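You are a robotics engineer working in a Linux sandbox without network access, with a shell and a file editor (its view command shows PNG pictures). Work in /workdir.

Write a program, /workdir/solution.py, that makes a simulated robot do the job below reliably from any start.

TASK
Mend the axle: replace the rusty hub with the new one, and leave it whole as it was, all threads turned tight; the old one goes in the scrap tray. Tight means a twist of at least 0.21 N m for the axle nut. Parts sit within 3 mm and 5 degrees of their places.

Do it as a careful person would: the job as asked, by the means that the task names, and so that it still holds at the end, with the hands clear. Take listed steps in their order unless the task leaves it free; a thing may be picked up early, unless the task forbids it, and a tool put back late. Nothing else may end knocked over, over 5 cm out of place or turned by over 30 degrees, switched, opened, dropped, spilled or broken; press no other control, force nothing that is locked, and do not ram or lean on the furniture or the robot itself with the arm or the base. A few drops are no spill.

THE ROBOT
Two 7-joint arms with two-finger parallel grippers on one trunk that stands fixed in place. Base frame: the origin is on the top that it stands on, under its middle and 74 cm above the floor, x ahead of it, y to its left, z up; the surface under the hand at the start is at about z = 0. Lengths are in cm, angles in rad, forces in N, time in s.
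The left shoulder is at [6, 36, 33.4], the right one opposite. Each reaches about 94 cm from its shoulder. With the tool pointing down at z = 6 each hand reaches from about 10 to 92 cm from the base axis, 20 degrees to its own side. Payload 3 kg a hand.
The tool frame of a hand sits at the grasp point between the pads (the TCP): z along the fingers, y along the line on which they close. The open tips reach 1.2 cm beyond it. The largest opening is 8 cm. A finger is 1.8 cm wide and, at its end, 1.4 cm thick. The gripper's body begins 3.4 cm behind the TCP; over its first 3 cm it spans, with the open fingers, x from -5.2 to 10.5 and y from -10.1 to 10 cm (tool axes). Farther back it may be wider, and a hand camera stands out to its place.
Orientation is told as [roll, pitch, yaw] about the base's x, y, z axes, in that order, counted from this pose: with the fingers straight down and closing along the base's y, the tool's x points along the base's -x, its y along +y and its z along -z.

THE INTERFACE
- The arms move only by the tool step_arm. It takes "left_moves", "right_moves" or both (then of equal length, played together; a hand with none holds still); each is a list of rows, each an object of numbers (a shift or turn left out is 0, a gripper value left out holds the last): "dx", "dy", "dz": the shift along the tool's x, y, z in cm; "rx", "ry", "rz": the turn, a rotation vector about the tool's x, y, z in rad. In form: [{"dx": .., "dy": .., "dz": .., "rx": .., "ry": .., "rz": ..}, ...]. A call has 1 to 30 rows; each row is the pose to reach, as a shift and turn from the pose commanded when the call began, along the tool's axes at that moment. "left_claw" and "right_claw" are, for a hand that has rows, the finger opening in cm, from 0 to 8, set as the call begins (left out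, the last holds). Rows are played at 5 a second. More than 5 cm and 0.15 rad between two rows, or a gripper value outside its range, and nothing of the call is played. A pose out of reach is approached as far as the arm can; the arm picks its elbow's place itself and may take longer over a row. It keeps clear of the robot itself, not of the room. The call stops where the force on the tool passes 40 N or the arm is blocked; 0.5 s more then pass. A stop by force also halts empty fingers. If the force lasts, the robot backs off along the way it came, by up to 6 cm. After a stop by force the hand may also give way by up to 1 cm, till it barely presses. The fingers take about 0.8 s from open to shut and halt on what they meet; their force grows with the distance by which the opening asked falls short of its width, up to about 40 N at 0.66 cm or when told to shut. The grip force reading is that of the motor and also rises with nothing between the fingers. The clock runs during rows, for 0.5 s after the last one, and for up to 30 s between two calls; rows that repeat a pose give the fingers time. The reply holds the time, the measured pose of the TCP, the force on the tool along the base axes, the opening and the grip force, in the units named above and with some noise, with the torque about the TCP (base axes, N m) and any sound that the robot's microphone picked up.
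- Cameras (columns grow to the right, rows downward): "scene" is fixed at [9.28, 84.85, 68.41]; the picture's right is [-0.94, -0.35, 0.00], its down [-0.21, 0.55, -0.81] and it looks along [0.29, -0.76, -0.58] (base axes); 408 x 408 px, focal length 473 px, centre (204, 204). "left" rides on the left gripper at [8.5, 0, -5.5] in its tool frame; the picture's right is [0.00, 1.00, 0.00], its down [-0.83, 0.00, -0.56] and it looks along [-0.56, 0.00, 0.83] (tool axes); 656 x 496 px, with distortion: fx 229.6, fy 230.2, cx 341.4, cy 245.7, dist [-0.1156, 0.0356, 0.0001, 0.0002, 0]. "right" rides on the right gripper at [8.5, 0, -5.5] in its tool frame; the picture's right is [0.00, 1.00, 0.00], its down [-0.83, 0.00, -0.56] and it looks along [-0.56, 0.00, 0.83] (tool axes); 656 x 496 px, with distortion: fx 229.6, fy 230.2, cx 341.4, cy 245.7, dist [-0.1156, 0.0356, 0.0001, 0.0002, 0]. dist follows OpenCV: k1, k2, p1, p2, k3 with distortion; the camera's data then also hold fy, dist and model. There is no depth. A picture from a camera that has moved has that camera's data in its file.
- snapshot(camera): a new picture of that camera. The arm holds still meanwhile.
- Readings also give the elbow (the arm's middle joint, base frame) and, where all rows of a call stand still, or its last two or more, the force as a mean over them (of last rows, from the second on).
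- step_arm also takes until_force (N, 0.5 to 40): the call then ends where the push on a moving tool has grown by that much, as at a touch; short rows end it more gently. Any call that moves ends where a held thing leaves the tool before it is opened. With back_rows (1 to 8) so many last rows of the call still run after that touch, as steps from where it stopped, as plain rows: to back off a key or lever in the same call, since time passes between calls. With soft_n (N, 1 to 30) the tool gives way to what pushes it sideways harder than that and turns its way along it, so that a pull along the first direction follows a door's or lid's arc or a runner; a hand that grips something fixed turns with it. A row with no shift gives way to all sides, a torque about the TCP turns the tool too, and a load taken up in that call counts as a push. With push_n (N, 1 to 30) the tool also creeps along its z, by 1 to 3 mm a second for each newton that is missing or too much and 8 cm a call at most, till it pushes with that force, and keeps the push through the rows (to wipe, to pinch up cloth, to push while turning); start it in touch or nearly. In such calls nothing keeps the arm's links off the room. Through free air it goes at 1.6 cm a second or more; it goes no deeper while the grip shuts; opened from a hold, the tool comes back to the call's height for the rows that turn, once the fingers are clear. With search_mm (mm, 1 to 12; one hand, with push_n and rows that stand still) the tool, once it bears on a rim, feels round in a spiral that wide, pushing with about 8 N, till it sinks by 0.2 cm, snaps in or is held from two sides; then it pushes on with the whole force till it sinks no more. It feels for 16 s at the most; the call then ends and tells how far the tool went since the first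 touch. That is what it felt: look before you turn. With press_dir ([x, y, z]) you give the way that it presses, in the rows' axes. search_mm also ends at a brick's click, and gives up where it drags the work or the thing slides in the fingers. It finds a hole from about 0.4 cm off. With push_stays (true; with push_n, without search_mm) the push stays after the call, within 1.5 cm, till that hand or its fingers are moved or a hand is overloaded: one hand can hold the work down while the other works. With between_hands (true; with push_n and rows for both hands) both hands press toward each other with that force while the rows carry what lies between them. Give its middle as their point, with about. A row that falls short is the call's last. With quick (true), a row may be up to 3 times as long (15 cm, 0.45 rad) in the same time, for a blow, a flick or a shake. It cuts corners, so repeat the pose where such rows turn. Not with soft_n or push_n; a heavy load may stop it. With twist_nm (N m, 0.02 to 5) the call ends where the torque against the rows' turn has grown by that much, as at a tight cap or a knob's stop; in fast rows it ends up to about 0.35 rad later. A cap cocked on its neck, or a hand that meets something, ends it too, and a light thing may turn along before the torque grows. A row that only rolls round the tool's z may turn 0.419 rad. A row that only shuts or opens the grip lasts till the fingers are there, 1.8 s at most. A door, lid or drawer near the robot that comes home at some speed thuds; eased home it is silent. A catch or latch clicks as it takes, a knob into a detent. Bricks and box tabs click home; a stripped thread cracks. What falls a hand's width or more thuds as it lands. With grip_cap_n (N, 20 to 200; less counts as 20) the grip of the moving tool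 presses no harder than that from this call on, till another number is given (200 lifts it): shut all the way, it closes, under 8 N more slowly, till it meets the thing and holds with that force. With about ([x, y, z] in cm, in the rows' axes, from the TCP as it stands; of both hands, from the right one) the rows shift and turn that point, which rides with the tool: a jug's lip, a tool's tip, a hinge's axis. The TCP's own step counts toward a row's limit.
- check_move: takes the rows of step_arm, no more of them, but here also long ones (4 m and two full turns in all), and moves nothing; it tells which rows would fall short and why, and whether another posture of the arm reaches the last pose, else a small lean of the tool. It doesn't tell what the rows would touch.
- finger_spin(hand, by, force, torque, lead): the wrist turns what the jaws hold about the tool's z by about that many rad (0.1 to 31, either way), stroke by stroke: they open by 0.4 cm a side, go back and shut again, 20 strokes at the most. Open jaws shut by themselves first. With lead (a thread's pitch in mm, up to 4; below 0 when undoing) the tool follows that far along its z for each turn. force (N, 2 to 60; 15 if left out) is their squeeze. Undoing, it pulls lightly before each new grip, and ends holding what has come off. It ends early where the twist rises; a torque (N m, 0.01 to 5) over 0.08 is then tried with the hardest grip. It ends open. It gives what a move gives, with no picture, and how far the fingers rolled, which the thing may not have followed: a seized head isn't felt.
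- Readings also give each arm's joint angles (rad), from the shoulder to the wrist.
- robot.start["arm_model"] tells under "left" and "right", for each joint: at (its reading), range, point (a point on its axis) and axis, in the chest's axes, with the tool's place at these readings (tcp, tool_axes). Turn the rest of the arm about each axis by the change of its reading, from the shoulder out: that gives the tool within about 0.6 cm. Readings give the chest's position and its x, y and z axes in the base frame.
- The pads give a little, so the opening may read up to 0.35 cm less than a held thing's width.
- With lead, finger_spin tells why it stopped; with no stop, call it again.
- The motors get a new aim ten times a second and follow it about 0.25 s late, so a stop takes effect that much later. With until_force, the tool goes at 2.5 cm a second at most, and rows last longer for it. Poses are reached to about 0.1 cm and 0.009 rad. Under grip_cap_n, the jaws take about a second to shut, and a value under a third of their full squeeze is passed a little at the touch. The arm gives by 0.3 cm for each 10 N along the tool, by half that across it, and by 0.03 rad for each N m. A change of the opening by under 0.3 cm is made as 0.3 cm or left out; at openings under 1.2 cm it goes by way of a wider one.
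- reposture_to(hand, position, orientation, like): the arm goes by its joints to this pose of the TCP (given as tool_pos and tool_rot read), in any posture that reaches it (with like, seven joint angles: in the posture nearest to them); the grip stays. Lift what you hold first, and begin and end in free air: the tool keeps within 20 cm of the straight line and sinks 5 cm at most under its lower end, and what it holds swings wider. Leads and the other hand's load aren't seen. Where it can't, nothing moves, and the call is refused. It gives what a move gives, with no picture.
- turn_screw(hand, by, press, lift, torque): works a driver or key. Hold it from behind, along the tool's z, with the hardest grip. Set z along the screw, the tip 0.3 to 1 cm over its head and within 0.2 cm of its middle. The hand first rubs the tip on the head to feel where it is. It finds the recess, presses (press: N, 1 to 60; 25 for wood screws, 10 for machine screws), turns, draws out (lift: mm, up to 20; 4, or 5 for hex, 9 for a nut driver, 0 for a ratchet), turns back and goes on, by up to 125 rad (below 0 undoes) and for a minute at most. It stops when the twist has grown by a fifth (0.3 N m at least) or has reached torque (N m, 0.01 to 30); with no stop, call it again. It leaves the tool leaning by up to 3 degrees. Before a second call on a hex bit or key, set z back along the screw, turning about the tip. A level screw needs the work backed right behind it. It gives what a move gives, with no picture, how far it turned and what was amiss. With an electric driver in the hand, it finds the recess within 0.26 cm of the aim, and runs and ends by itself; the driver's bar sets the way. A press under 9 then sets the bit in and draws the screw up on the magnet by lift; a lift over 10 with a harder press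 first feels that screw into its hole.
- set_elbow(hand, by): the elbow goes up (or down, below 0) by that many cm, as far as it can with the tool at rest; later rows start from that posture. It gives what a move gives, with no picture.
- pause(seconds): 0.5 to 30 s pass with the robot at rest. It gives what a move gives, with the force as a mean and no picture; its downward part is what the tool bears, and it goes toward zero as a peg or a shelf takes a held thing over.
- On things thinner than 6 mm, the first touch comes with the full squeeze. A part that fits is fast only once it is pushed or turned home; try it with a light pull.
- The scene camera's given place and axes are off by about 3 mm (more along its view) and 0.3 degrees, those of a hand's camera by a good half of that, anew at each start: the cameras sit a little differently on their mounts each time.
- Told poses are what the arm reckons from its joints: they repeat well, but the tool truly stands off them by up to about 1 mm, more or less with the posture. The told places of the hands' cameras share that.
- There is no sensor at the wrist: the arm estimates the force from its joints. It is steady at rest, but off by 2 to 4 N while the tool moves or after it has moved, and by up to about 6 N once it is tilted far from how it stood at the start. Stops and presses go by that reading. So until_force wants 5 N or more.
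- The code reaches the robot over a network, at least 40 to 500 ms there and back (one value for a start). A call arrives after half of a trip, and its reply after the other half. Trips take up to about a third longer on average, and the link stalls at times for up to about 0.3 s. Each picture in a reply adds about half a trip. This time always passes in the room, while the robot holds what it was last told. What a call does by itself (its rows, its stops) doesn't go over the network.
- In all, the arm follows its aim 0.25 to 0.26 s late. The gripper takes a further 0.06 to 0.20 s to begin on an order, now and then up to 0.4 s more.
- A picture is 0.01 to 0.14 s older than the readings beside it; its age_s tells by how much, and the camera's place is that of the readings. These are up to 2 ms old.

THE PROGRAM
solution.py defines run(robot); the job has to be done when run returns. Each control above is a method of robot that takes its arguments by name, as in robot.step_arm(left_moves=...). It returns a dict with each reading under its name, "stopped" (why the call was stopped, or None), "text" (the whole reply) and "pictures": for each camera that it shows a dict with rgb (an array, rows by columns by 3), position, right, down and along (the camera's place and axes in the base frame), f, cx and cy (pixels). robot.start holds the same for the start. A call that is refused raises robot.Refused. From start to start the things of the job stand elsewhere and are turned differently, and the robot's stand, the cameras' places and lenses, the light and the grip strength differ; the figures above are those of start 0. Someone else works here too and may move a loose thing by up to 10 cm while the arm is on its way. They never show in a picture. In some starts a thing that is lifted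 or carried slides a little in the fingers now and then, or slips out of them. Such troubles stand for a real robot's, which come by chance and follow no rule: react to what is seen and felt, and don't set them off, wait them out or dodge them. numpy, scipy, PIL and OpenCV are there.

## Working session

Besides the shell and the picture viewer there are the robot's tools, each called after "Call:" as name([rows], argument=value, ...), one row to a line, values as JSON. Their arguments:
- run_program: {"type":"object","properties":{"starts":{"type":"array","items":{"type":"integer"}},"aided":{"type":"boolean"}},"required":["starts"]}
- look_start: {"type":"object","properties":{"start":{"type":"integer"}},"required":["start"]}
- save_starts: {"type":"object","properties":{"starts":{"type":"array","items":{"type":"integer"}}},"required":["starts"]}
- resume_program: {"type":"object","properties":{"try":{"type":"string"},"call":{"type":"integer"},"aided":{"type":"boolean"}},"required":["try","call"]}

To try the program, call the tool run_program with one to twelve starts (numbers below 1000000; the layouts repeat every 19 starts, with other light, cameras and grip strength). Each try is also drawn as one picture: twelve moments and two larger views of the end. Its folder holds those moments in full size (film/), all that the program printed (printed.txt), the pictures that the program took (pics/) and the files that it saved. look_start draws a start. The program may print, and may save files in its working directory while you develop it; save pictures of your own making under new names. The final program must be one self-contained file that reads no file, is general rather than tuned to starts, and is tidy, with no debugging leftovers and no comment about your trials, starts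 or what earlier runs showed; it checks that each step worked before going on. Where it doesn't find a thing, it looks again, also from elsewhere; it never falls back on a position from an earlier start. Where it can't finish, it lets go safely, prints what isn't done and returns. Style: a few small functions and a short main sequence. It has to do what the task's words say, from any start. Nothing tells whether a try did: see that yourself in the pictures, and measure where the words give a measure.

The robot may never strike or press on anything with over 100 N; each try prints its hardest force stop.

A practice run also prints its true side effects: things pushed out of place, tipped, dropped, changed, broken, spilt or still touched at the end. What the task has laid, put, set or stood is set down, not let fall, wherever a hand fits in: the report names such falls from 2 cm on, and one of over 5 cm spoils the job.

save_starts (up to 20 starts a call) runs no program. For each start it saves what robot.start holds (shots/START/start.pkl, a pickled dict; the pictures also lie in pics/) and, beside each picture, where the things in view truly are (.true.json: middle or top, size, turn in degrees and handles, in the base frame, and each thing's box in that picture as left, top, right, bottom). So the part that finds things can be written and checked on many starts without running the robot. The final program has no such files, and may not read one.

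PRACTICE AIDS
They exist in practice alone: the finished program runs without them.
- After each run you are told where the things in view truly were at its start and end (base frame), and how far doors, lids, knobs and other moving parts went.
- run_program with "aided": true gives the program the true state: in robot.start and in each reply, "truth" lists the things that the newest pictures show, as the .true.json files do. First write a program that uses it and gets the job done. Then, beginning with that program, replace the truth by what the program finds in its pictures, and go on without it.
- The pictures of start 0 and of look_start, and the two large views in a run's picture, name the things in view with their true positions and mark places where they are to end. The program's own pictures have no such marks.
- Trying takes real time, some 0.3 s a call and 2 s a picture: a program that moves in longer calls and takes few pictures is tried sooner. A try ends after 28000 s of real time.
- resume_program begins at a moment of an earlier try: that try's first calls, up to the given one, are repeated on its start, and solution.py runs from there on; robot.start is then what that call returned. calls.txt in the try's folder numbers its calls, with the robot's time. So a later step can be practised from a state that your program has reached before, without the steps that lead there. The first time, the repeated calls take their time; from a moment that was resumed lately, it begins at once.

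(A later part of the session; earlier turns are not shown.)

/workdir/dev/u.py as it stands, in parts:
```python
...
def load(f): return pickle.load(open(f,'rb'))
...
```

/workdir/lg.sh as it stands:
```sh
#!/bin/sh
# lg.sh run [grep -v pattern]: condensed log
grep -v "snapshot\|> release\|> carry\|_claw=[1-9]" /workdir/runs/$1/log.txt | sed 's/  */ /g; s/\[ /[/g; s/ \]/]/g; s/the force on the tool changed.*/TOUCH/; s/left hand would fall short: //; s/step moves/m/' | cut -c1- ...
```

```bash
cd /workdir && cat src/c_job.py
```

```text
# ---------------------------------------------------------------- the job

Part = namedtuple("Part", "seat grip width height lean")
HUB = Part(seat=6.2, grip=4.75, width=5.2, height=5.2, lean=0.65)  # the lean keeps the palm off the axle's tip
PARTS = {"cap": Part(11.5, 2.7, 4.7, 4.4, 0.0), "nut": Part(12.3, 1.4, 3.0, 1.4, 0.0),
         "spacer": Part(11.4, 1.38, 3.55, 0.9, 0.0), "rusty hub": HUB, "new hub": HUB}
AXLE_TIP, THREAD_START, TRAY_FLOOR = 15.2, 13.3, 0.4
LOOK_LEAN = 0.6  # at this lean the camera looks straight down
LOOKOUTS = [((48, 45, 36), 0.2), ((50, 20, 36), -0.3), ((45, -12, 36), -0.8), ((26, 5, 36), -1.0), ((30, 30, 36), -0.2)]
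TABLE = grid(np.arange(4, 70, 0.5), np.arange(-45, 66, 0.5), [0.0])
TIGHT = 0.4  # N m
TRIES = 6


def middle(name, place):
    return moved(place, PARTS[name].height / 2 * UP)


def tilt_of(place):
    return np.arccos(np.clip(place[2, 2], -1, 1))


def hull(name, place):
    """Points on the corners of a part."""
    return moved(place, np.concatenate([rim_points(Rim(solid.radius, z, solid.sides, solid.at), around(12))
                                        for solid in SHAPES[name].solids for z in (solid.low, solid.high)]))


def resting(name, place, spot):
    """A part that is turned like this, let down with its middle over the spot."""
    return shifted(place, spot - np.r_[middle(name, place)[:2], hull(name, place)[:, 2].min()])


class Job:
    """What is known of the bench, and the steps that the hand takes on it."""

    def __init__(self, robot):
        self.robot, self.hand = robot, Hand(robot, "left")
        self.things, self.room = {}, None
        self.held, self.grip = None, None
        self.mount = np.zeros(6)
        white = np.median(robot.start["pictures"]["left"]["rgb"][450:, 150:500], (0, 1))
        self.white = white / white[1]

    # ------------------------------------------------------------ what is where

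    def others(self, *names):
        return {name: place for name, place in self.things.items() if name not in names}

    def on_axle(self, name):
        offset = middle(name, self.things[name]) - self.things["axle"][:3, 3]
        return np.hypot(*offset[:2]) < 2 and offset[2] > HUB.seat

    def stack(self):
        return ["axle"] + [name for name in PARTS if name in self.things and self.on_axle(name)]

    def seat(self, name):
        return self.things["axle"] @ pose(PARTS[name].seat * UP)

    def seated(self, name):
        place = self.things[name]
        return self.on_axle(name) and abs(place[2, 3] - self.seat(name)[2, 3]) < 0.3 and tilt_of(place) < 0.1

    # ------------------------------------------------------------ getting about

    def clearance(self, tool, things, lifts=np.zeros(1)):
        """How far the hand and its load keep from everything, at this pose raised by each of the lifts."""
        points, radii = hand_balls(tool, self.hand.opening if self.held else 8)
        floor = (points[:, 2] - radii + 1.0).min() + lifts
        if self.held:
            load = hull(self.held, tool @ self.grip)
            points, radii = np.vstack([points, load]), np.r_[radii, np.zeros(len(load))]
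        points = points + lifts[:, None, None] * UP
        gaps = np.minimum(distance_to(things, points), self.room.gap(points) - 1) - radii
        return np.minimum(gaps.min(1), 3 * floor)

    def travel(self, target):
        """Go to the target, as low as the things in between allow."""
        path = [self.hand.aimed] + self.hand.route(target, 1.5)
        things, lifts = self.others(self.held), np.arange(0, 32, 0.5)
        gaps = np.array([self.clearance(tool, things, lifts) for tool in path])
        need = lifts[np.argmax(gaps >= np.minimum(1.0, gaps.max(1, keepdims=True)), 1)]
        apart = abs(np.arange(len(path)) - np.arange(len(path))[:, None])
        need = (ndimage.maximum_filter1d(need, 3) - 2.0 * apart).max(1)
        raised = [shifted(tool, lift * UP) for tool, lift in zip(path, need)]
        stride = 1 if self.held else 2
        self.hand.go(*raised[stride * (need[0] == 0):-1:stride], *raised[-1:] * int(need[-1] > 0), target, step=3.5)

    def choose(self, poses, ignore=(), above=0.0):
        """The roomiest and handiest of these poses that the arm reaches, coming down from above."""
        def merit(tool):
            wrist = np.hypot(*(moved(tool, (0, 0, -21)) - SHOULDER)[:2])
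            twist = WRIST_MIDDLE + wrapped(angles_of(tool)[0] - outward(tool[:3, 3]) - WRIST_MIDDLE)
            gap = self.clearance(tool, self.others(*ignore))[0]
            awkward = 0.5 * abs(twist) + 0.25 * abs(twist - self.hand.wrist)
            return min(gap, 2.5) + 4 * min(gap, 0) - awkward - 0.3 * max(0, 31 - wrist, wrist - 68), gap

        for (_, gap), tool in sorted(((merit(tool), tool) for tool in poses), key=lambda item: -item[0][0])[:10]:
            if gap > -0.8 and self.hand.reaches(tool, above):
                return tool
        return None

    # ------------------------------------------------------------ looking

    def look(self):
        picture = self.robot.snapshot(camera="left")["pictures"]["left"]
        return View(picture, self.hand.opening, self.mount, self.white)

    def look_down(self, point, height):
        """A picture from straight above a point."""
        yaws = outward(point) + np.arange(-2.4, 1.7, 0.4)
        for lift in (height, height + 8, height + 16):
            tool = self.choose([tool_pose(point + [2.5 * np.cos(yaw), 2.5 * np.sin(yaw), lift], yaw, LOOK_LEAN)
                                for yaw in yaws])
            if tool is not None:
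                self.travel(tool)
                return self.look()
        raise Setback("there is no place to look from")

    def look_around(self, shift=0):
        views = []
        for position, yaw in LOOKOUTS:
            self.hand.go(*self.hand.route(tool_pose(np.add(position, [shift, 0, 0]), yaw, LOOK_LEAN), 4.0))
            views.append(self.look())
        return views

    def survey(self):
        """Find the axle, the new hub and the tray, and map the rest."""
        wanted = {"rusty hub": [pose(HUB.seat * UP)], "new hub": [pose()],
                  "tray": [pose(turn=yaw * UP) for yaw in np.arange(0, np.pi / 2, 0.1)]}
        views = []
        for shift in (0, -5, 5):
            views += self.look_around(shift)
            for name in wanted.keys() - self.things.keys():
                self.things[name] = search(name, wanted[name], TABLE, views[-len(LOOKOUTS):])[0][1]
                if not self.measure(name, views[-len(LOOKOUTS):], 0.5):
                    del self.things[name]
            if len(self.things) == len(wanted):
                break
        else:
            raise Setback(f"not found: {', '.join(wanted.keys() - self.things.keys())}")
        self.things["axle"] = self.things["rusty hub"] @ pose(-HUB.seat * UP)
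        self.things["axle"][2, 3] = 0
        self.things["axle"] = best_turn("axle", self.things, views)
        self.things["rusty hub"][2, 3] = HUB.seat
        self.things |= {name: self.seat(name) for name in ("spacer", "nut", "cap")}
        self.room = Room(views, self.things)

    def calibrate(self):
        """Look at the axle from several sides, which tells its place and how the camera sits on the hand."""
        above, views = self.things["axle"][:3, 3] + 21 * UP, []
        for turn, lean in ((0, 0.55), (1.2, 0), (-2.0, 0), (-1.0, 0), (0, 0)):
            self.travel(tool_pose(above, outward(above) + turn, lean))
            views.append(self.look())
        self.things |= fit(self.stack(), self.things, views, (0.5, 0.07, 0.0), [0.17] * 3 + [0.003] * 3)
        if edge_share("axle", self.things, views) < 0.3:
            raise Setback("the axle could not be measured")

    def measure(self, name, views, reach, spread=(0.3, 0.08, 0.0)):
        """Correct a thing's place from pictures. Returns False if it isn't within reach of where it was."""
        things, steps = dict(self.things), np.arange(-reach, reach + 0.01, 0.125)
        things[name] = best_shift(name, things, views, grid(steps, steps, [0.0]))
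        things[name] = best_turn(name, things, views)
        things |= fit([name], things, views, spread)
        seen = edge_share(name, things, views) > 0.3 and colour_share(name, things[name], views) > 0.35
        if seen:
            self.things[name] = things[name]
        return seen

    def measure_axle(self, view):
        """Correct the axle's place for the arm's present posture."""
        stack = [name for name in self.stack() if name != self.held]
        self.things |= fit(stack, self.things, [view], (0.08, 0.02, 0.0))

    def measure_grip(self, view):
        """See how the held part sits in the fingers."""
        name = self.held
        self.things[name] = self.hand.pose @ self.grip
        self.things[name] = best_shift(name, self.things, [view], grid([0.0], [0.0], np.arange(-0.9, 0.5, 0.05)))
        self.things |= fit([name], self.things, [view], (0.1, 0.15, 0.03))
        if edge_share(name, self.things, [view]) < 0.3:
            raise Setback("it sits askew in the fingers")
        self.grip = np.linalg.inv(self.hand.pose) @ self.things[name]

    def check(self, name):
        """Look whether a thing is where it should be, and search for it if it isn't."""
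        view = self.look_down(self.things[name][:3, 3], 24 if name == "tray" else PARTS[name].height + 7)
        if not self.measure(name, [view], 1.0):
            self.find(name)

    def find(self, name):
        raise Setback("it was not found")

    # ------------------------------------------------------------ handling

    def grasps(self, name, lean):
        """The hand's poses for taking an upright part at this lean."""
        place, part, period = self.things[name], PARTS[name], SHAPES[name].period or np.pi / 8
        point = moved(place, max(part.grip, 1.2 * np.cos(lean) + 0.9 * abs(np.sin(lean)) + 0.18) * UP)
        return [tool_pose(point, heading(place[:3, 1]) + turn, lean) for turn in np.arange(0, 6.28, period)]

    def take(self, name):
        """Grip a part and lift it clear."""
        hand, part = self.hand, PARTS[name]
        on_axle = self.on_axle(name)
        ignore = self.stack() if on_axle else [name]
        top = self.things["axle"][2, 3] + AXLE_TIP if on_axle else 0
        top = max(top, hull(name, self.things[name])[:, 2].max())
        for lean in (part.lean,) if on_axle or part.lean else (0, 0.35, 0.6):
            tool = self.choose(self.grasps(name, lean), ignore, 6)
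            if tool is not None:
                break
        else:
            raise Setback("the hand cannot get at it")
        hand.jaws(part.width + 2.8)
        self.travel(shifted(tool, (top + 3.2 - tool[2, 3]) * UP))
        views = []
        for height in (top + 3.2 - tool[2, 3], 0):
            if not height and hand.lower(tool[2, 3], 0.45) and hand.pose[2, 3] > tool[2, 3] + 0.3:
                raise Setback("the fingers met something")
            views.append(self.look())
            if on_axle:
                self.measure_axle(views[-1])
                self.things[name] = best_turn(name, self.things, views)
            elif not self.measure(name, views[-1:], 1.5 if height else 0.5):
                raise Setback("it is no longer there")
            tool = min(self.grasps(name, lean), key=lambda other: np.linalg.norm(difference(tool, other)[3:]))
            hand.aim(shifted(tool, height * UP))
        if on_axle and name == "nut":
            self.unscrew()
        else:
            hand.jaws(0)
        if abs(hand.opening - part.width) > 0.4:
            raise Setback("the fingers did not get hold of it")
        self.held, self.grip = name, np.linalg.inv(hand.pose) @ self.things[name]
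        if on_axle:
            hand.rise(1.0, step=0.15)
        self.lift()

    def unscrew(self):
        """Turn the nut till it comes off in the fingers."""
        grip = np.linalg.inv(self.hand.pose) @ self.things["nut"]
        self.hand.jaws(4.5)
        for _ in range(6):
            self.hand.spin(-4)
            if "come off" in self.hand.stopped:
                self.things["nut"] = self.hand.pose @ grip
                return
        raise Setback("it does not come off")

    def lift(self):
        """Raise the held part straight up, off the axle or the table."""
        self.things[self.held] = self.hand.pose @ self.grip
        clear = self.things["axle"][2, 3] + AXLE_TIP + 1.3 - self.things[self.held][2, 3]
        self.hand.rise(max(clear, 0.1) if self.on_axle(self.held) else 1.5)

    def carry(self, goals, height, ignore=()):
        """Bring the held part above the best of these places, and return that place."""
        release = np.linalg.inv(self.grip)
        tool = self.choose([goal @ release for goal in goals], [self.held, *ignore], height)
        if tool is None:
            raise Setback("the hand cannot get to its place")
        goal = tool @ self.grip
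        self.travel(shifted(tool, height * UP))
        view = self.look()
        self.measure_grip(view)
        return goal, view

    def release(self):
        """Open the fingers and take the hand up, off the part."""
        name, self.held = self.held, None
        self.things[name] = self.hand.pose @ self.grip
        self.hand.jaws(PARTS[name].width + 1.6)
        self.withdraw()

    def withdraw(self):
        """Raise the hand till the fingers are above everything around them."""
        lifts = np.arange(0, 20, 0.5)
        below = self.hand.pose[:3, 3] + grid([-3, 0, 3], [-3, 0, 3], [-2.8]) + lifts[:, None, None] * UP
        axis = self.hand.pose[:3, 3] + (lifts[:, None] - 2.8) * UP
        blocked = (distance_to(self.things, below).min(1) < 0.3) | (axis[:, 2] < 0)
        self.hand.rise(lifts[blocked].max(initial=0) + 0.5)

    def set_down(self, spot):
        """Stand the held part on this spot."""
        name = self.held
        goal, _ = self.carry([pose(spot, yaw * UP) for yaw in around(16)], 1.5)
        self.hand.aim(shifted(goal, 1.2 * UP) @ np.linalg.inv(self.grip))
        touched = self.hand.lower(self.hand.pose[2, 3] - 1.9, 0.2)
        if not touched or (self.hand.pose @ self.grip)[2, 3] > spot[2] + 0.8:
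            raise Setback("it did not come to stand")
        self.release()
        self.things[name] = resting(name, pose(turn=heading(self.things[name][:3, 0]) * UP), middle(name, self.things[name]) * [1, 1, 0] + spot[2] * UP)

    def free_spot(self, name):
        """A roomy spot on the table near the axle, where the hand can come straight down."""
        spots = TABLE[::7]
        reach = np.hypot(*(spots - SHOULDER)[:, :2].T)
        room = np.minimum(np.min([distance_to(self.others(name), spots + z * UP) for z in (0.5, 4)], 0),
                          self.room.bare_around(spots) - 3)
        merit = np.minimum(room, 9) - 0.3 * np.hypot(*(spots - self.things["axle"][:3, 3])[:, :2].T)
        return spots[np.where((reach > 34) & (reach < 68), merit, -np.inf).argmax()]

    def slide_on(self, name, depth):
        """Bring the held part down over the axle till its underside is at this height."""
        hand, axle = self.hand, self.things["axle"]
        turns = np.arange(4) * np.pi / 2 + self.studs if name == "new hub" else around(16)
        goals = [axle @ pose(depth * UP, turn * UP) for turn in turns]
        goal, view = self.carry(goals, AXLE_TIP + 1.3 - depth, self.stack())
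        self.measure_axle(view)
        goal[:3, 3] = moved(self.things["axle"], depth * UP)
        tool = goal @ np.linalg.inv(self.grip)
        hand.aim(shifted(tool, (AXLE_TIP + 0.6 - depth) * UP))
        hand.lower(tool[2, 3] - 0.5)
        if hand.pose[2, 3] > tool[2, 3] + 0.3:
            hand.press(9, search_mm=4)
        if hand.pose[2, 3] > tool[2, 3] + 0.45:
            raise Setback("it does not go onto the axle")

    def tighten(self):
        """Run the held nut down its thread till it is tight."""
        for _ in range(6):
            self.hand.spin(4, torque=TIGHT)
            if "rose to the torque" in self.hand.stopped:
                return True
        return False

    def press_home(self):
        """Press the held cap till it clicks."""
        for force in (20, 30):
            self.hand.press(force, rows=8)
            if "snap" in self.hand.text:
                return True
        return False

    def let_go(self):
        """After a setback: put down what the hand still holds, and draw back."""
        if self.held and abs(self.hand.opening - PARTS[self.held].width) < 0.6:
            self.lift()
            self.set_down(self.free_spot(self.held))
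        self.held = None
        self.hand.jaws(min(self.hand.opening + 1.6, 8))
        self.withdraw()

    # ------------------------------------------------------------ the steps; each says whether it worked

    def take_off(self, name):
        self.take(name)
        self.set_down(self.free_spot(name))
        self.check(name)
        return not self.on_axle(name)

    def scrap(self, name):
        self.studs = heading(self.things[name][:3, 0]) - heading(self.things["axle"][:3, 0])
        self.check("tray")
        self.take(name)
        self.set_down(moved(self.things["tray"], TRAY_FLOOR * UP))
        self.check(name)
        return True

    def put_on(self, name):
        self.take(name)
        self.slide_on(name, THREAD_START if name == "nut" else PARTS[name].seat)
        fast = self.tighten() if name == "nut" else self.press_home() if name == "cap" else True
        self.release()
        self.check(name)
        return fast and self.seated(name)

    def keep_at(self, step, name):
        for _ in range(TRIES):
            try:
                if step(name):
                    return
            except Setback as setback:
                print(f"{name}: {setback}")
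                self.let_go()
                self.check(name)
        raise Setback("it did not work in several tries")


def run(robot):
    job = Job(robot)
    steps = [(job.take_off, "cap"), (job.take_off, "nut"), (job.take_off, "spacer"), (job.scrap, "rusty hub"),
             (job.put_on, "new hub"), (job.put_on, "spacer"), (job.put_on, "nut"), (job.put_on, "cap")]
    try:
        Hand(robot, "right").go(tool_pose((32, -60, 48), -0.7))
        job.survey()
        job.calibrate()
        while steps:
            job.keep_at(*steps[0])
            steps.pop(0)
        print("The axle is mended.")
    except (Setback, robot.Refused) as setback:
        print(f"Stopped: {setback}. Not done:", ", ".join(f"{step.__name__} {name}" for step, name in steps))
```

View /workdir/start0/pics/000_scene.png

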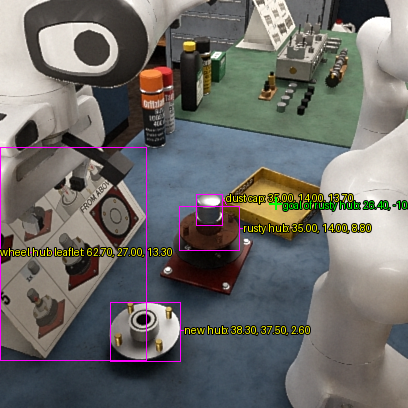

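```bash
cd /workdir && ls runs | tr '\n' ' '; ls runs/020_start0 | tr '\n' ' '; ./lg.sh 020_start0 150 | head -330
```

```text
003_start0 004_start0 005_start0 006_start0 007_start0 008_start0 009_start0 010_start0 011_start0 012_start10 012_start11 012_start12 012_start13 012_start14 012_start2 012_start3 012_start4 012_start5 012_start6 012_start7 012_start8 013_start7 014_start19 014_start21 014_start23 014_start25 014_start26 014_start33 014_start35 014_start7 015_start0 016_start37 017_start1 017_start10 017_start14 017_start15 017_start17 017_start3 017_start31 017_start5 017_start8 017_start9 018_start0 019_start0 020_start0 calls.txt film film.png log.txt pics printed.txt solution.py v003.pkl v005.pkl v007.pkl v009.pkl v011.pkl v013.pkl v015.pkl v018.pkl v020.pkl v022.pkl v026.pkl v028.pkl v034.pkl v041.pkl v045.pkl v048.pkl v058.pkl v065.pkl v069.pkl v072.pkl v078.pkl v086.pkl v089.pkl v093.pkl v096.pkl v102.pkl v109.pkl v117.pkl v121.pkl v123.pkl v129.pkl v138.pkl v142.pkl v144.pkl v149.pkl v156.pkl v161.pkl v164.pkl v174.pkl v185.pkl v189.pkl v192.pkl v197.pkl v205.pkl  1 4.4 m=18 [43.43 46.31 34.83] [0. 0. 0.] F [-0. 1. -0.] op 8.0 
 1 4.4 > survey 
 2 6.7 m=7 [47.99 45.07 35.93] [-0. 0.6 0.2] F [-2. -1. 0.] op 8.0 
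 4 10.0 m=8 [49.98 20. 36.03] [0. 0.6 -0.3] F [0. 1. -0.] op 8.0 
 6 13.7 m=10 [45.05 -12.05 35.96] [0. 0.6 -0.8] F [-0. 0. -0.] op 8.0 
 8 16.9 m=8 [26. 4.99 35.9] [-0. 0.6 -1.] F [1. -2. 0.] op 8.0 
 10 20.1 m=8 [29.95 30.01 36.05] [0. 0.6 -0.2] F [2. -0. 0.] op 8.0 
 11 20.1 measure new hub True e=0.70 c=0.97 at [38.05 37.44 2.53] yaw 11 tilt 0 ERR [-0.25 -0.06 -0.07] true tilt 0 yaw 101.0
 11 20.1 measure rusty hub True e=0.40 c=0.81 at [34.92 14.07 8.77] yaw -0 tilt 0 ERR [-0.08 0.07 -0.03] true tilt 0 yaw -90.0
 11 20.1 measure tray True e=0.92 c=1.00 at [26.39 -9.88 -0.1] yaw 75 tilt 0 ERR [-0.01 0.12 -0.5] true tilt None yaw -105.0
 11 20.1 > calibrate 
 12 32.6 m=9 [34.99 14.08 20.99] [0. 0.55 -0.65] F [-2. 1. 0.] op 8.0 
 14 36.7 m=12 [34.95 14.13 21.01] [-0.01 0. 0.56] F [1. 1. 1.] op 8.0 
 16 43.2 m=24 [34.94 14.07 21.01] [0. 0. -2.3] F [0. 1. 0.] op 8.0 
 17 45.0 m=4 [34.96 14.08 21.02] [-0.01 0. -2.65] F [-0. 2. 1.] op 8.0 
 19 48.5 m=10 [34.93 14.03 20.97] [-0. 0. -1.65] F [1. 0. 1.] op 8.0 
 21 52.2 m=10 [34.92 14.03 21.] [0. 0. -0.65] F [-0. 1. 0.] op 8.0 
 22 52.2 axle [35.05 13.98 -0.02] [0.12 -0.08 -0.02] [0.11 -0.12 0.19 0. -0. -0.]
 22 52.2 > take_off cap 
 22 52.2 > take cap at [35.05 13.98 13.68] yaw -0 tilt 0 ERR [0.05 -0.02 -0.02] true tilt 0 yaw -90.0
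 25 57.0 m=3 [35.06 13.96 18.96] [0. 0. -0.78] F [-0. 1. 2.] op 7.5 
 26 57.0 axle [35.06 13.97 -0.02] [0.02 -0.01 -0.01] 
 27 61.1 m=12 force=8 [35.05 13.94 14.22] [0. 0. -0.78] F [0. 2. 2.] op 7.5 
 28 61.1 axle [35.08 13.97 -0.02] [0.02 0. 0.] 
 29 63.9 m=1 _claw=0 [35.05 13.94 14.23] [0. 0. -0.78] F [-0. 2. 3.] op 4.52 
 30 66.5 m=8 [35.05 13.95 15.16] [0. 0. -0.78] F [-0. 1. -1.] op 4.52 heard: pop
 31 68.3 m=4 [35. 13.99 19.25] [0. 0. -0.78] F [-1. 0. -1.] op 4.54 
 31 68.3 > set_down cap 
 33 73.8 m=20 [47.48 -3.53 4.33] [0. 0. -0.98] F [-2. 1. 2.] op 4.54 
 34 73.8 grip cap e=0.69 [0.02 0.01 2.75] change [0.03 -0.03 -0. 0. 0. 0.] at [47.49 -3.5 3.78] yaw -11 tilt 0 ERR [0.09 -0. -0.02] true tilt 0 yaw -1
 35 76.0 m=2 [47.45 -3.56 4.04] [-0. -0.01 -0.98] F [-0. 1. 0.] op 4.54 
 36 78.7 m=11 force=8 [47.53 -3.6 2.78] [0. -0.01 -0.98] F [-1. 2. 2.] op 4.54 TOUCH
 38 81.7 m=4 [47.48 -3.55 7.74] [0. -0.01 -0.98] F [-1. 1. -0.] op 6.35 
 38 81.7 > check cap 
 40 84.7 m=8 [47.55 -6.04 11.39] [0. 0.6 -1.56] F [1. 0. -0.] op 6.35 
 41 84.7 measure cap True e=0.88 c=1.00 at [47.53 -3.53 2.15] yaw -11 tilt 0 ERR [0.03 0.07 -0.05] true tilt 0 yaw -101.0
 41 84.7 < take_off cap True at [47.53 -3.53 2.15] yaw -11 tilt 0 ERR [0.03 0.07 -0.05] true tilt 0 yaw -101.0 cpu 12
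 41 84.7 > take_off nut 
 41 84.7 > take nut at [35.08 13.97 12.98] yaw 0 tilt 0
 44 91.7 m=18 [35.09 13.94 18.42] [0. 0. -0.52] F [-0. 0. 0.] op 5.83 
 45 91.7 axle [35.06 14. -0.01] [-0.02 0.02 0.01] 
 46 94.8 m=6 [35.07 13.99 18.43] [0. 0. -0.] F [-1. 1. 1.] op 5.83 
 47 98.1 m=12 force=8 [35.1 14. 13.71] [0. 0. -0.] F [-0. 3. 4.] op 5.83 
 48 98.1 axle [35.07 14. 0.01] [0.01 0.01 0.02] 
 48 98.1 > unscrew 
 50 172.5 fing by=-25.1 [35.02 13.98 13.98] [0.01 0.01 1.22] F [-0. 1. 0.] op 4.58 fingers rolled: -13.806
 51 236.1 fing by=-25.1 [35. 14.05 14.37] [-0. 0.01 1.22] F [0. 1. -0.] op 4.54 fingers rolled: -12.566
 52 299.3 fing by=-25.1 [35.03 14. 14.66] [-0.01 -0.01 1.23] F [-1. 0. 1.] op 4.56 fingers rolled: -12.566
 53 317.7 fing by=-25.1 [34.98 13.93 15.22] [-0.01 -0.01 1.23] F [-1. 1. -1.] op 2.94 it has come off its thread and is still held fingers rolled: -3.
 54 320.3 m=8 [34.97 13.92 16.24] [-0.01 -0.01 1.23] F [1. 1. -1.] op 2.94 
 55 321.6 m=2 [34.98 13.88 17.99] [-0.01 -0.01 1.23] F [-1. -0. -3.] op 2.93 
 55 321.6 > set_down nut 
 57 327.5 m=16 [39.48 1.53 2.9] [-0. 0. 1.52] F [0. 2. 2.] op 2.93 
 58 327.5 grip nut e=0.90 [0.01 -0.03 1.36] change [-0.01 -0.03 -0.03 0. 0. -0.01] at [39.51 1.52 2.24] yaw 57 tilt 0 ERR [0.01 -0.08 0.14] true tilt 
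 59 329.6 m=2 [39.48 1.54 2.57] [0.01 0. 1.51] F [-0. 1. 2.] op 2.93 
 60 332.3 m=11 force=8 [39.53 1.52 1.46] [0.01 0. 1.51] F [-0. 1. 2.] op 2.93 TOUCH
 62 335.3 m=3 [39.51 1.54 4.97] [0.01 0. 1.51] F [-1. 1. 0.] op 4.64 
 62 335.3 > check nut 
 64 340.9 m=21 [41.35 -0.32 8.38] [0. 0.6 -0.8] F [-1. 0. -1.] op 4.64 
 65 340.9 measure nut True e=0.93 c=1.00 at [39.55 1.6 0.76] yaw 57 tilt 0 ERR [0.05 -0. 0.06] true tilt 0 yaw 176.0
 65 340.9 < take_off nut True at [39.55 1.6 0.76] yaw 57 tilt 0 ERR [0.05 -0. 0.06] true tilt 0 yaw 176.0 cpu 13
 65 340.9 > take_off spacer 
 65 340.9 > take spacer at [35.07 14. 11.86] yaw 0 tilt 0 ERR [0.07 0. -0.04] true tilt 0 yaw -90.0
 68 346.1 m=8 [34.99 14.03 18.41] [0. -0.01 -0.78] F [0. -0. 1.] op 6.33 
 69 346.1 axle [35.04 13.98 0.02] [-0.04 -0.03 0.] 
 70 348.3 m=2 [35. 14.02 18.39] [0. -0. -0.79] F [-0. -0. 1.] op 6.33 
 71 352.1 m=14 force=8 [35.02 13.97 12.8] [0. -0. -0.79] F [1. 1. 1.] op 6.33 
 72 352.1 axle [35.08 13.97 0.02] [0.04 -0.01 0.] 
 73 354.4 m=1 _claw=0 [35.03 13.98 12.8] [0. -0. -0.79] F [2. 1. 1.] op 3.42 
 74 357.0 m=8 [35. 13.99 13.78] [0. -0. -0.79] F [-0. 1. -1.] op 3.42 
 75 358.7 m=4 [35.02 13.97 17.9] [0. -0. -0.79] F [-0. 2. -1.] op 3.42 
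 75 358.7 > set_down spacer 
 77 364.1 m=17 [43.43 26.97 2.84] [0.01 0. 0.19] F [-3. 1. 1.] op 3.42 
 78 364.1 grip spacer e=0.64 [-0.08 -0.02 1.43] change [-0.04 -0.04 0.05 -0.01 0. 0.] at [43.51 26.97 1.86] yaw 56 tilt 1 ERR [0.11 -0.03 -0.04] true 
 79 366.2 m=2 [43.41 26.96 2.65] [-0. -0.01 0.19] F [-1. 2. 1.] op 3.42 
 80 368.7 m=11 force=8 [43.41 27.01 1.59] [0.01 -0.01 0.19] F [-0. 2. -0.] op 3.42 TOUCH
 82 371.7 m=3 [43.32 27.04 4.56] [-0. -0. 0.19] F [-1. 1. -1.] op 5.11 
 82 371.7 > check spacer 
 84 378.0 m=24 [42.85 24.62 11.32] [0. 0.6 -1.83] F [1. -0. -1.] op 5.11 
 85 379.3 m=2 [42.85 24.63 7.9] [0.01 0.59 -1.83] F [0. 0. 0.] op 5.11 
 86 379.3 measure spacer True e=0.74 c=1.00 at [43.39 27.09 0.43] yaw 56 tilt 0 ERR [0.09 -0.01 -0.07] true tilt 0 yaw -34.0
 86 379.3 < take_off spacer True at [43.39 27.09 0.43] yaw 56 tilt 0 ERR [0.09 -0.01 -0.07] true tilt 0 yaw -34.0 cpu 14
 86 379.3 > scrap rusty hub 
 86 379.3 > check tray 
 88 385.2 m=19 [27.43 -12.09 24.17] [-0.01 0.59 -1.16] F [0. 2. -1.] op 5.11 
 89 385.2 measure tray True e=0.95 c=1.00 at [26.46 -10. -0.01] yaw 75 tilt 0 ERR [0.06 0. -1.81] true tilt 0 yaw -105.0
 89 385.2 > take rusty hub at [35.08 13.97 8.82] yaw 2 tilt 0 ERR [0.08 -0.03 0.02] true tilt 0 yaw -90.0
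 92 391.1 m=11 [35.03 14.05 18.38] [0.01 0.65 -1.53] F [0. -1. -0.] op 8.0 
 93 391.1 axle [35.06 13.96 0.02] [-0.02 -0.01 -0.] 
 94 393.4 m=2 [35.06 13.93 18.41] [-0. 0.65 -1.57] F [0. -0. -1.] op 8.0 
 95 397.9 m=18 force=8 [35.06 14. 10.96] [-0. 0.65 -1.57] F [-0. 0. -2.] op 8.0 
 96 397.9 axle [35.05 13.99 0.02] [-0. 0.03 -0.] 
 97 401.0 m=1 _claw=0 [35.04 14. 10.96] [-0. 0.65 -1.57] F [0. 0. -1.] op 5.19 
 98 403.5 m=8 [35.03 14.01 12.05] [-0. 0.65 -1.57] F [-1. -0. -13.] op 5.19 
 99 405.6 m=6 [35.02 13.99 21.2] [-0. 0.65 -1.57] F [1. -0. -12.] op 5.19 
 99 405.6 > set_down rusty hub 
101 411.4 m=21 [26.4 -9.96 6.61] [0. 0.65 -1.39] F [-0. 2. -12.] op 5.19 
102 411.4 grip rusty hub e=0.68 [-2.92 0.05 3.74] change [-0.03 0.02 -0.03 -0.02 -0.01 0.02] at [26.46 -9.99 4.47] yaw 10 tilt 1 ERR [0.06 0.01 0.07] 
103 413.5 m=2 [26.36 -9.97 6.37] [0. 0.66 -1.37] F [-1. 0. -11.] op 5.19 
104 416.2 m=11 force=8 [26.44 -10.04 5.2] [0. 0.65 -1.37] F [0. 1. -11.] op 5.19 TOUCH
106 419.1 m=3 [26.39 -9.99 9.23] [0. 0.65 -1.37] F [0. 0. -2.] op 6.78 
106 419.1 > check rusty hub 
108 421.2 m=4 [27.52 -12.36 12.63] [0. 0.6 -1.16] F [0. 1. -1.] op 6.78 
109 421.2 measure rusty hub True e=0.63 c=1.00 at [26.48 -10.04 3.02] yaw 13 tilt 0 ERR [0.08 -0.04 0.02] true tilt 0 yaw -79.0
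109 421.2 < scrap rusty hub True at [26.48 -10.04 3.02] yaw 13 tilt 0 ERR [0.08 -0.04 0.02] true tilt 0 yaw -79.0 cpu 15
109 421.2 > put_on new hub 
109 421.2 > take new hub at [38.05 37.44 2.53] yaw 11 tilt 0 ERR [-0.25 -0.06 -0.07] true tilt 0 yaw 101.0
112 428.0 m=22 [34.81 20.58 14.44] [-0.01 0.6 -1.33] F [-0. 0. -3.] op 8.0 the force on the tool passed its limit at 47 N (the readings
112 428.0 SETBACK the arm was stopped (stopped in row 16 (left hand): the force on the tool passed its limit at 47 N (the readings are from after the 
112 428.0 SETBACK the arm was stopped (stopped in row 16 (left hand): the force on the tool passed its limit at 47 N (the readings are from after the 
112 428.0 > let_go 
114 430.5 m=2 [34.79 20.61 14.97] [-0.01 0.61 -1.33] F [1. 1. -2.] op 8.0 
114 430.5 > check new hub 
116 435.8 m=20 [39.63 39.38 12.17] [0.01 0.6 0.85] F [-1. -1. 0.] op 8.0 
117 435.8 measure new hub True e=0.80 c=1.00 at [38.31 37.47 2.62] yaw 11 tilt 0 ERR [0.01 -0.03 0.02] true tilt 0 yaw 101.0
117 435.8 > put_on new hub 
117 435.8 > take new hub at [38.31 37.47 2.62] yaw 11 tilt 0 ERR [0.01 -0.03 0.02] true tilt 0 yaw 101.0
120 441.2 m=9 [38.32 37.47 8.45] [-0. 0.65 1.76] F [-0. 3. 2.] op 8.0 
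121 441.2 measure new hub True e=0.76 c=1.00 at [38.32 37.47 2.63] yaw 11 tilt 0 ERR [0.02 -0.03 0.03] true tilt 0 yaw 101.0
122 445.0 m=10 force=8 [38.28 37.49 4.83] [-0. 0.65 1.76] F [-0. 0. -0.] op 8.0 
123 445.0 measure new hub True e=0.81 c=1.00 at [38.32 37.5 2.61] yaw 11 tilt 0 ERR [0.02 0. 0.01] true tilt 0 yaw 101.0
124 448.0 m=1 _claw=0 [38.28 37.5 4.83] [0. 0.65 1.76] F [-0. 0. 0.] op 5.19 
125 449.3 m=2 [38.25 37.48 6.35] [0. 0.65 1.76] F [0. 1. -13.] op 5.19 
125 449.3 > slide_on new hub 
126 449.3 check: NO row 5, 6 (row 5: joint 5, 6 at its end (1 is at the shoulder); short by 1.2 cm and 1.082 rad; another 
128 455.3 m=20 [34.96 14.07 21.37] [-0. 0.65 1.6] F [-1. 1. -11.] op 5.19 
129 455.3 grip new hub e=0.76 [-2.9 -0.01 3.82] change [-0. 0.03 -0.03 -0. 0. 0.] at [34.98 14.08 19.17] yaw 2 tilt 0 ERR [0.08 -0.02 0.07] true tilt 
129 455.3 axle [35.02 14.02 0.02] [-0.03 0.03 -0.] 
130 458.1 m=2 [35.01 13.89 20.62] [-0. 0.65 1.6] F [-0. 1. -11.] op 5.19 
131 459.4 m=2 [35.05 13.98 20.58] [-0. 0.65 1.6] F [-1. -0. -10.] op 5.19 
132 464.1 m=24 force=8 [35.01 13.98 15.83] [-0. 0.65 1.6] F [-2. 1. -11.] op 5.19 TOUCH
133 473.2 m=2 ush_n=9 ch_mm=4 [34.97 13.99 11.05] [-0. 0.65 1.6] F [4. -1. -11.] op 5.19 it sank and bears again, or is held from two sides; the comm
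135 477.8 m=5 [34.99 14.13 18.59] [-0. 0.65 1.6] F [-0. 1. -1.] op 6.78 
135 477.8 > check new hub 
137 483.3 m=20 [37.02 12.53 18.46] [-0. 0.6 -0.65] F [0. 0. -0.] op 6.78 
138 483.3 measure new hub True e=0.77 c=1.00 at [35.03 13.98 8.85] yaw 2 tilt 0 ERR [0.03 -0.02 0.05] true tilt 0 yaw 92.0
138 483.3 < put_on new hub True at [35.03 13.98 8.85] yaw 2 tilt 0 ERR [0.03 -0.02 0.05] true tilt 0 yaw 92.0 cpu 17
138 483.3 > put_on spacer 
138 483.3 > take spacer at [43.39 27.09 0.43] yaw 56 tilt 0 ERR [0.09 -0.01 -0.07] true tilt 0 yaw -34.0
141 490.4 m=16 [43.42 27.1 4.07] [0. 0. 0.2] F [-0. 0. 2.] op 6.38 
142 490.4 measure spacer True e=0.70 c=1.00 at [43.45 27.1 0.4] yaw 56 tilt 0 ERR [0.15 0. -0.1] true tilt 0 yaw -34.0
143 493.6 m=8 force=8 [43.4 27.07 1.28] [0. 0.01 0.19] F [0. 2. 1.] op 6.38 
144 493.6 measure spacer True e=0.63 c=1.00 at [43.45 27.09 0.4] yaw 56 tilt 0 ERR [0.15 -0.01 -0.1] true tilt 0 yaw -34.0
145 495.9 m=1 _claw=0 [43.4 27.09 1.28] [0. 0.01 0.19] F [0. 2. 1.] op 3.42 
146 497.2 m=2 [43.31 27.03 2.82] [0. 0.01 0.19] F [2. 2. -1.] op 3.42 
146 497.2 > slide_on spacer 
148 502.3 m=17 [34.88 14.08 17.87] [0. 0. -0.57] F [1. 1. 1.] op 3.42 
149 502.3 grip spacer e=0.75 [-0.09 0.07 1.29] change [-0.03 0.08 -0.03 0. -0.01 -0.] at [34.99 14.1 17.03] yaw 12 tilt 1 ERR [0.19 -0. -0.07] true ti
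149 502.3 axle [35.04 14.02 0.02] [0.02 -0. -0.] 
150 504.4 m=2 [34.91 14. 17.18] [0. 0.01 -0.57] F [-0. 1. 2.] op 3.42 
151 508.8 m=18 force=8 [35.02 13.97 12.66] [0. 0.01 -0.57] F [-0. 2. 2.] op 3.42 TOUCH
153 511.8 m=4 [34.86 13.96 18.72] [0. 0.01 -0.57] F [0. 1. 1.] op 5.11 
153 511.8 > check spacer 
155 514.7 m=6 [37.12 12.51 19.25] [0. 0.6 -0.65] F [-1. 1. 0.] op 5.11 
156 514.7 measure spacer True e=0.61 c=1.00 at [35.08 14.02 11.83] yaw 12 tilt 0 ERR [0.18 0.02 -0.07] true tilt 0 yaw -78.0
156 514.7 < put_on spacer True at [35.08 14.02 11.83] yaw 12 tilt 0 ERR [0.18 0.02 -0.07] true tilt 0 yaw -78.0 cpu 18
156 514.7 > put_on nut 
156 514.7 > take nut at [39.55 1.6 0.76] yaw 57 tilt 0 ERR [0.05 -0. 0.06] true tilt 0 yaw 176.0
159 523.0 m=24 [38.78 5.03 12.64] [0. 0.19 2.81] F [-2. 0. 2.] op 5.81 
160 526.3 m=12 [39.48 1.63 4.57] [-0. -0. 1.51] F [-1. 2. 2.] op 5.81 
161 526.3 measure nut True e=0.89 c=1.00 at [39.58 1.57 0.72] yaw 56 tilt 0 ERR [0.08 -0.03 0.02] true tilt 0 yaw 176.0
162 528.3 m=2 [39.62 1.55 4.55] [-0. -0. 1.5] F [-0. 3. 1.] op 5.81 
163 530.9 m=8 force=8 [39.57 1.64 1.44] [-0. -0. 1.5] F [-0. 1. 2.] op 5.81 
164 530.9 measure nut True e=0.89 c=1.00 at [39.57 1.55 0.76] yaw 56 tilt 0 ERR [0.07 -0.05 0.06] true tilt 0 yaw 176.0
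165 533.1 m=2 [39.6 1.54 1.41] [-0. -0. 1.51] F [-0. 1. 2.] op 5.81 
166 534.6 m=1 _claw=0 [39.6 1.55 1.42] [-0. -0. 1.51] F [0. 2. 2.] op 2.94 
167 535.9 m=2 [39.61 1.56 2.94] [-0. -0. 1.51] F [-0. 0. -0.] op 2.94 
167 535.9 > slide_on nut 
168 535.9 check: NO row 5, 6 (row 5: joint 2, 7 at its end (1 is at the shoulder); short by 1.4 cm and 1.885 rad; another 
169 535.9 check: NO row 5, 6, 7 (row 5: joint 2, 7 at its end (1 is at the shoulder); short by 1.4 cm and 2.199 rad; anoth
170 535.9 check: NO row 5, 6 (row 5: joint 2, 7 at its end (1 is at the shoulder); short by 1.7 cm and 2.286 rad; another 
172 543.5 m=24 [35.54 12.65 18.21] [-0. -0. -1.99] F [-0. 0. 1.] op 2.94 
173 545.5 m=5 [35.03 14.05 17.87] [0. -0. -1.64] F [1. 2. 1.] op 2.94 
174 545.5 grip nut e=0.84 [-0. 0.05 1.36] change [-0. 0.01 0. 0. -0. 0.01] at [35.08 14.05 17.21] yaw -124 tilt 0 ERR [0.08 0.05 0.11] true tilt 0 yaw
174 545.5 axle [35.03 14. 0.02] [-0.01 -0.02 0.] 
175 547.7 m=2 [34.98 14.06 17.2] [-0. 0. -1.63] F [0. 0. 2.] op 2.94 
176 550.9 m=12 force=8 [35.03 14.05 14.65] [-0. 0. -1.63] F [-1. 0. 2.] op 2.93 TOUCH
176 550.9 > tighten nut 
177 617.3 fing by=25.1 orque=0.4 [35.01 14. 14.18] [0.01 0.01 1.5] F [-2. 0. 2.] op 4.56 fingers rolled: 18.85
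178 682.8 fing by=25.1 orque=0.4 [35.01 14.04 13.88] [0.01 0.01 1.49] F [-1. 1. 1.] op 4.54 fingers rolled: 15.708
179 709.3 fing by=25.1 orque=0.4 [34.97 14. 13.79] [0.01 -0. 2.55] F [0. 1. -0.] op 4.54 the twist at the wrist rose to the torque asked for fingers r
181 712.0 m=4 [34.97 14.08 18.82] [0.01 -0. 2.55] F [0. -0. 1.] op 4.54 
181 712.0 > check nut 
183 718.3 m=24 [36.67 12.56 20.65] [0. 0.53 -0.99] F [0. -0. -1.] op 4.54 
184 720.0 m=4 [36.97 12.44 20.82] [-0. 0.6 -0.65] F [-1. 1. 0.] op 4.54 
185 720.0 measure nut True e=0.87 c=1.00 at [35.01 13.99 13.19] yaw 115 tilt 0 ERR [0.01 -0.01 0.19] true tilt 0 yaw -5.0
185 720.0 < put_on nut True at [35.01 13.99 13.19] yaw 115 tilt 0 ERR [0.01 -0.01 0.19] true tilt 0 yaw -5.0 cpu 19
185 720.0 > put_on cap 
185 720.0 > take cap at [47.53 -3.53 2.15] yaw -11 tilt 0 ERR [0.03 0.07 -0.05] true tilt 0 yaw -101.0
188 725.4 m=9 [47.5 -3.5 7.38] [-0.01 0. -0.98] F [-2. 2. 1.] op 7.45 
189 725.4 measure cap True e=0.75 c=1.00 at [47.58 -3.61 2.18] yaw -11 tilt 0 ERR [0.08 -0.01 -0.02] true tilt 0 yaw -101.0
190 727.4 m=2 [47.55 -3.59 7.48] [-0.01 0. -0.98] F [-1. 1. 1.] op 7.45 
191 730.7 m=12 force=8 [47.6 -3.57 2.64] [0. 0. -0.98] F [-1. 0. 2.] op 7.45 
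192 730.7 measure cap True e=0.70 c=1.00 at [47.58 -3.59 2.23] yaw -11 tilt 0 ERR [0.08 0.01 0.03] true tilt 0 yaw -101.0
193 733.5 m=1 _claw=0 [47.58 -3.59 2.65] [0. 0. -0.98] F [-1. 0. 2.] op 4.54 
194 734.9 m=2 [47.56 -3.58 4.13] [0. 0. -0.98] F [-1. 1. -1.] op 4.54 
194 734.9 > slide_on cap 
196 740.5 m=20 [35.07 14.03 19.17] [0. -0. -0.59] F [0. 1. 1.] op 4.54 
197 740.5 grip cap e=0.82 [0.02 0.01 2.6] change [0.02 0.02 -0.02 -0. 0. 0.] at [35.07 14.05 18.77] yaw 11 tilt 0 ERR [0.07 -0.05 -0.03] true tilt 0 y
197 740.5 axle [35.02 14.02 0.01] [-0.01 0.02 -0.01] 
198 742.7 m=2 [35.09 14. 18.4] [0. -0. -0.59] F [0. 1. 1.] op 4.54 
199 746.9 m=17 force=8 [35.07 13.99 14.18] [0. -0. -0.59] F [-2. -0. 2.] op 4.54 TOUCH
199 746.9 > press_home cap 
200 749.4 m=8 ush_n=20 [35.08 13.95 14.08] [0. -0. -0.59] F [-8. 2. 22.] op 4.54 heard: snap
202 753.5 m=4 [35.03 14. 18.49] [0. -0. -0.59] F [-1. 0. -2.] op 6.35 
202 753.5 > check cap 
204 756.2 m=7 [37.15 12.56 22.9] [0.01 0.6 -0.64] F [-2. -0. -0.] op 6.35 
205 756.2 measure cap True e=0.85 c=1.00 at [35.02 13.99 13.66] yaw 11 tilt 0 ERR [0.02 -0.01 -0.04] true tilt 0 yaw -79.0
205 756.2 < put_on cap True at [35.02 13.99 13.66] yaw 11 tilt 0 ERR [0.02 -0.01 -0.04] true tilt 0 yaw -79.0 cpu 19
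205 756.2 END cpu 19.328759132
```

```bash
cd /workdir && python3 - <<'E'
import pickle,glob
d=pickle.load(open('runs/020_start0/v109.pkl','rb'))
for t in d['truth']: print(t)
d=pickle.load(open('runs/020_start0/v011.pkl','rb'))
for t in d['truth']: print(t)
E
ls runs/003_start0; cat runs/020_start0/printed.txt | head; head -c 1500 runs/020_start0/calls.txt; nproc; free -g
```

```text
{'name': 'new hub', 'centre': [38.3, 37.5, 2.6], 'size': [12.2, 12.2, 5.2], 'yaw': 101.0, 'tilt': 0, 'foot_top_z': [0.0, 5.2]}
{'name': 'thrust spacer', 'centre': [43.3, 27.1, 0.5], 'size': [3.6, 3.6, 0.9], 'yaw': -34.0, 'tilt': 0, 'foot_top_z': [0.0, 0.9]}
{'name': 'axle nut', 'centre': [39.5, 1.6, 0.7], 'size': [3.0, 3.5, 1.4], 'yaw': 176.0, 'tilt': 0, 'foot_top_z': [0.0, 1.4]}
{'name': 'dust cap', 'centre': [47.5, -3.6, 2.2], 'size': [4.7, 4.7, 4.4], 'yaw': -101.0, 'tilt': 0, 'foot_top_z': [0.0, 4.5]}
{'name': 'rusty hub', 'centre': [26.4, -10.0, 3.0], 'size': [12.2, 12.2, 5.2], 'yaw': -79.0, 'tilt': 0, 'foot_top_z': [0.4, 5.6]}
{'name': 'scrap tray', 'top': [26.4, -10.0, 0.4], 'size': [17.6, 17.6], 'yaw': -105.0}
{'name': 'scrap tray', 'centre': [26.4, -10.0, 1.8], 'size': [19.0, 19.0, 3.5], 'yaw': -105.0, 'tilt': 0, 'foot_top_z': [0.0, 3.5]}
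{'name': 'rust loosener can', 'centre': [68.0, -29.0, 11.0], 'size': [6.6, 6.6, 22.0], 'yaw': -110.0, 'tilt': 0, 'foot_top_z': [0.0, 22.0]}
{'name': 'new hub', 'centre': [38.3, 37.5, 2.6], 'size': [12.2, 12.2, 5.2], 'yaw': 101.0, 'tilt': 0, 'foot_top_z': [0.0, 5.2]}
{'name': 'dust cap', 'centre': [35.0, 14.0, 13.7], 'size': [4.7, 4.7, 4.4], 'yaw': -90.0, 'tilt': 0, 'foot_top_z': [11.5, 15.9]}
{'name': 'rusty hub', 'centre': [35.0, 14.0, 8.8], 'size': [12.2, 12.2, 5.2], 'yaw': -90.0, 'tilt': 0, 'foot_top_z': [6.2, 11.4]}
{'name': 'scrap tray', 'top': [26.4, -10.0, 0.4], 'size': [17.6, 17.6], 'yaw': -105.0}
{'name': 'wheel hub leaflet', 'centre': [62.7, 27.0, 13.3], 'size': [42.0, 19.3, 26.5], 'yaw': -88.0, 'tilt': 0, 'foot_top_z': [0.0, 26.5]}
a0.pkl
a0.png
a1.pkl
a1.png
a2.pkl
a2.png
a3.pkl
a3.png
a4.pkl
a4.png
a5.pkl
a5.png
a6.pkl
a6.png
a7.pkl
a7.png
a8.pkl
a8.png
calls.txt
film
film.png
pics
printed.txt
solution.py
new hub: the arm was stopped (stopped in row 16 (left hand): the force on the tool passed its limit at 47 N (the readings are from after the stop); the commanded pose is now the measured one)
The axle is mended.
1 4.4 s step_arm
2 6.7 s step_arm
3 7.2 s snapshot
4 10.0 s step_arm
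5 10.4 s snapshot
6 13.7 s step_arm
7 14.0 s snapshot
8 16.9 s step_arm
9 17.3 s snapshot
10 20.1 s step_arm
11 20.6 s snapshot
12 32.6 s step_arm
13 33.0 s snapshot
14 36.7 s step_arm
15 37.1 s snapshot
16 43.2 s step_arm
17 45.0 s step_arm
18 45.4 s snapshot
19 48.5 s step_arm
20 49.0 s snapshot
21 52.2 s step_arm
22 52.6 s snapshot
23 54.1 s check_move
24 55.4 s step_arm
25 57.0 s step_arm
26 57.4 s snapshot
27 61.1 s step_arm
28 61.5 s snapshot
29 63.9 s step_arm
30 66.5 s step_arm
31 68.3 s step_arm
32 68.8 s check_move
33 73.8 s step_arm
34 74.3 s snapshot
35 76.0 s step_arm
36 78.7 s step_arm
37 80.0 s step_arm
38 81.7 s step_arm
39 82.2 s check_move
40 84.7 s step_arm
41 85.1 s snapshot
42 85.8 s check_move
43 87.1 s step_arm
44 91.7 s step_arm
45 92.1 s snapshot
46 94.8 s step_arm
47 98.1 s step_arm
48 98.5 s snapshot
49 100.2 s step_arm
50 172.5 s finger_spin
51 236.1 s finger_spin
52 299.3 s finger_spin
53 317.7 s finger_spin
54 320.3 s step_arm
55 321.6 s step_arm
56 322.0 s check_move
57 327.5 s step_arm
58 328.0 s snapshot
59 329.6 s step_arm
60 332.3 s step_arm
61 333.8 s step_arm
62 335.3 s step_arm
63 335.7 s check_move
64 340.9 s step_arm
65 341.3 s snapshot
66 342.0 s check_move
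67 343.4 s step_arm
68 346.1 s step_arm
69 346.6 s snapshot
70 348.3 s step_arm
71 352.1 s step_arm
72 352.5 s snapshot
73 354.4 s step_arm
74 357.0 s step_arm
75 358.7 s step_arm
76 359.2 s check_move
77 364.1 s s2
               total        used        free      shared  buff/cache   available
Mem:               3           0           3           0           0           3
Swap:              0           0           0
```

```bash
cd /workdir && python3 - <<'E'
import pickle,glob,numpy as np
s=pickle.load(open(sorted(glob.glob('shots/*/start.pkl'))[0],'rb'))
for k,v in s.items():
    if k!='pictures': print(k, v if k!='text' else '')
E
ls shots | tr '\n' ' '
```

```text
stopped None
text 
time 0.0
left_tool_pos [43.43, 46.32, 34.84]
left_tool_rot [0.0, 0.0, 0.0]
left_wrist_force [0.0, -0.2, -0.1]
left_ft_torque [0.01, 0.01, -0.01]
left_opening 8.0
left_gripper_force 0.1
left_joint angles [-0.3, -0.506, 0.028, 2.532, 0.016, 1.115, -0.283]
left_elbow [-1.71, 33.4, 64.99]
right_tool_pos [48.49, 1.86, 43.87]
right_tool_rot [0.0, 0.0, -0.002]
right_wrist_force [0.0, -0.1, 0.0]
right_ft_torque [0.0, 0.0, 0.0]
right_opening 8.0
right_gripper_force 0.0
right_joint angles [0.639, 0.019, 0.091, 1.772, -0.002, 1.353, 0.73]
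right_elbow [12.61, -30.22, 64.81]
chest position [-0.01, 0.02, 33.4]
chest axes [[1.0, -0.0002, 0.0], [0.0002, 1.0, 0.0], [0.0, 0.0, 1.0]]
arm_model {'left': {'at': [-0.29985, -0.50545, 0.02775, 2.5323, 0.01518, 1.11527, -0.28274], 'range': [[-2.86234, 2.86234], [-1.72788, 1.72788], [-2.86234, 2.86234], [0.10472, 3.03687], [-2.86234, 2.86234], [-0.57596, 3.12414], [-3.64774, 2.07694]], 'point': [[6.0, 36.0, 0.0], [6.0, 36.0, 0.0], [-8.62, 31.48, 27.65], [-1.66, 33.39, 31.64], [34.98, 43.89, 22.14], [34.98, 43.89, 22.14], [43.42, 46.34, 11.43]], 'axis': [[0.0, 0.0, -1.0], [-0.2954, 0.9554, 0.0], [0.4626, 0.1431, -0.8749], [-0.2722, 0.9622, 0.0134], [-0.8622, -0.25, 0.4405], [-0.2786, 0.9604, -0.0002], [0.0005, 0.0004, 1.0]], 'slides': [False, False, False, False, False, False, False], 'tcp': [43.42, 46.33, 1.43], 'tool_axes': [[-1.0, 0.0003, 0.0005], [0.0003, 1.0, -0.0004], [-0.0005, -0.0004, -1.0]]}, 'right': {'at': [0.63897, 0.01868, 0.09006, 1.77081, -0.00192, 1.35263, 0.73007], 'range': [[-2.86234, 2.86234], [-1.72788, 1.72788], [-2.86234, 2.86234], [0.10472, 3.03687], [-2.86234, 2.86234], [-0.57596, 3.12414], [-3.64774, 2.07694]], 'point': [[6.0, -36.0, 0.0], [6.0, -36.0, 0.0], [6.47, -35.65, 31.6], [12.62, -30.15, 31.45], [41.92, -3.99, 31.17], [41.92, -3.99, 31.17], [48.48, 1.87, 20.47]], 'axis': [[0.0, 0.0, 1.0], [-0.5963, 0.8028, 0.0], [0.015, 0.0111, 0.9998], [-0.6661, 0.7459, 0.0017], [0.7279, 0.6505, -0.2168], [-0.6664, 0.7456, -0.0002], [-0.0001, -0.0003, -1.0]], 'slides': [False, False, False, False, False, False, False], 'tcp': [48.48, 1.87, 10.47], 'tool_axes': [[-1.0, 0.0007, 0.0001], [0.0007, 1.0, -0.0003], [-0.0001, -0.0003, -1.0]]}}
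0 1 10 11 12 13 14 15 16 17 18 2 3 4 5 6 7 8 9 
```

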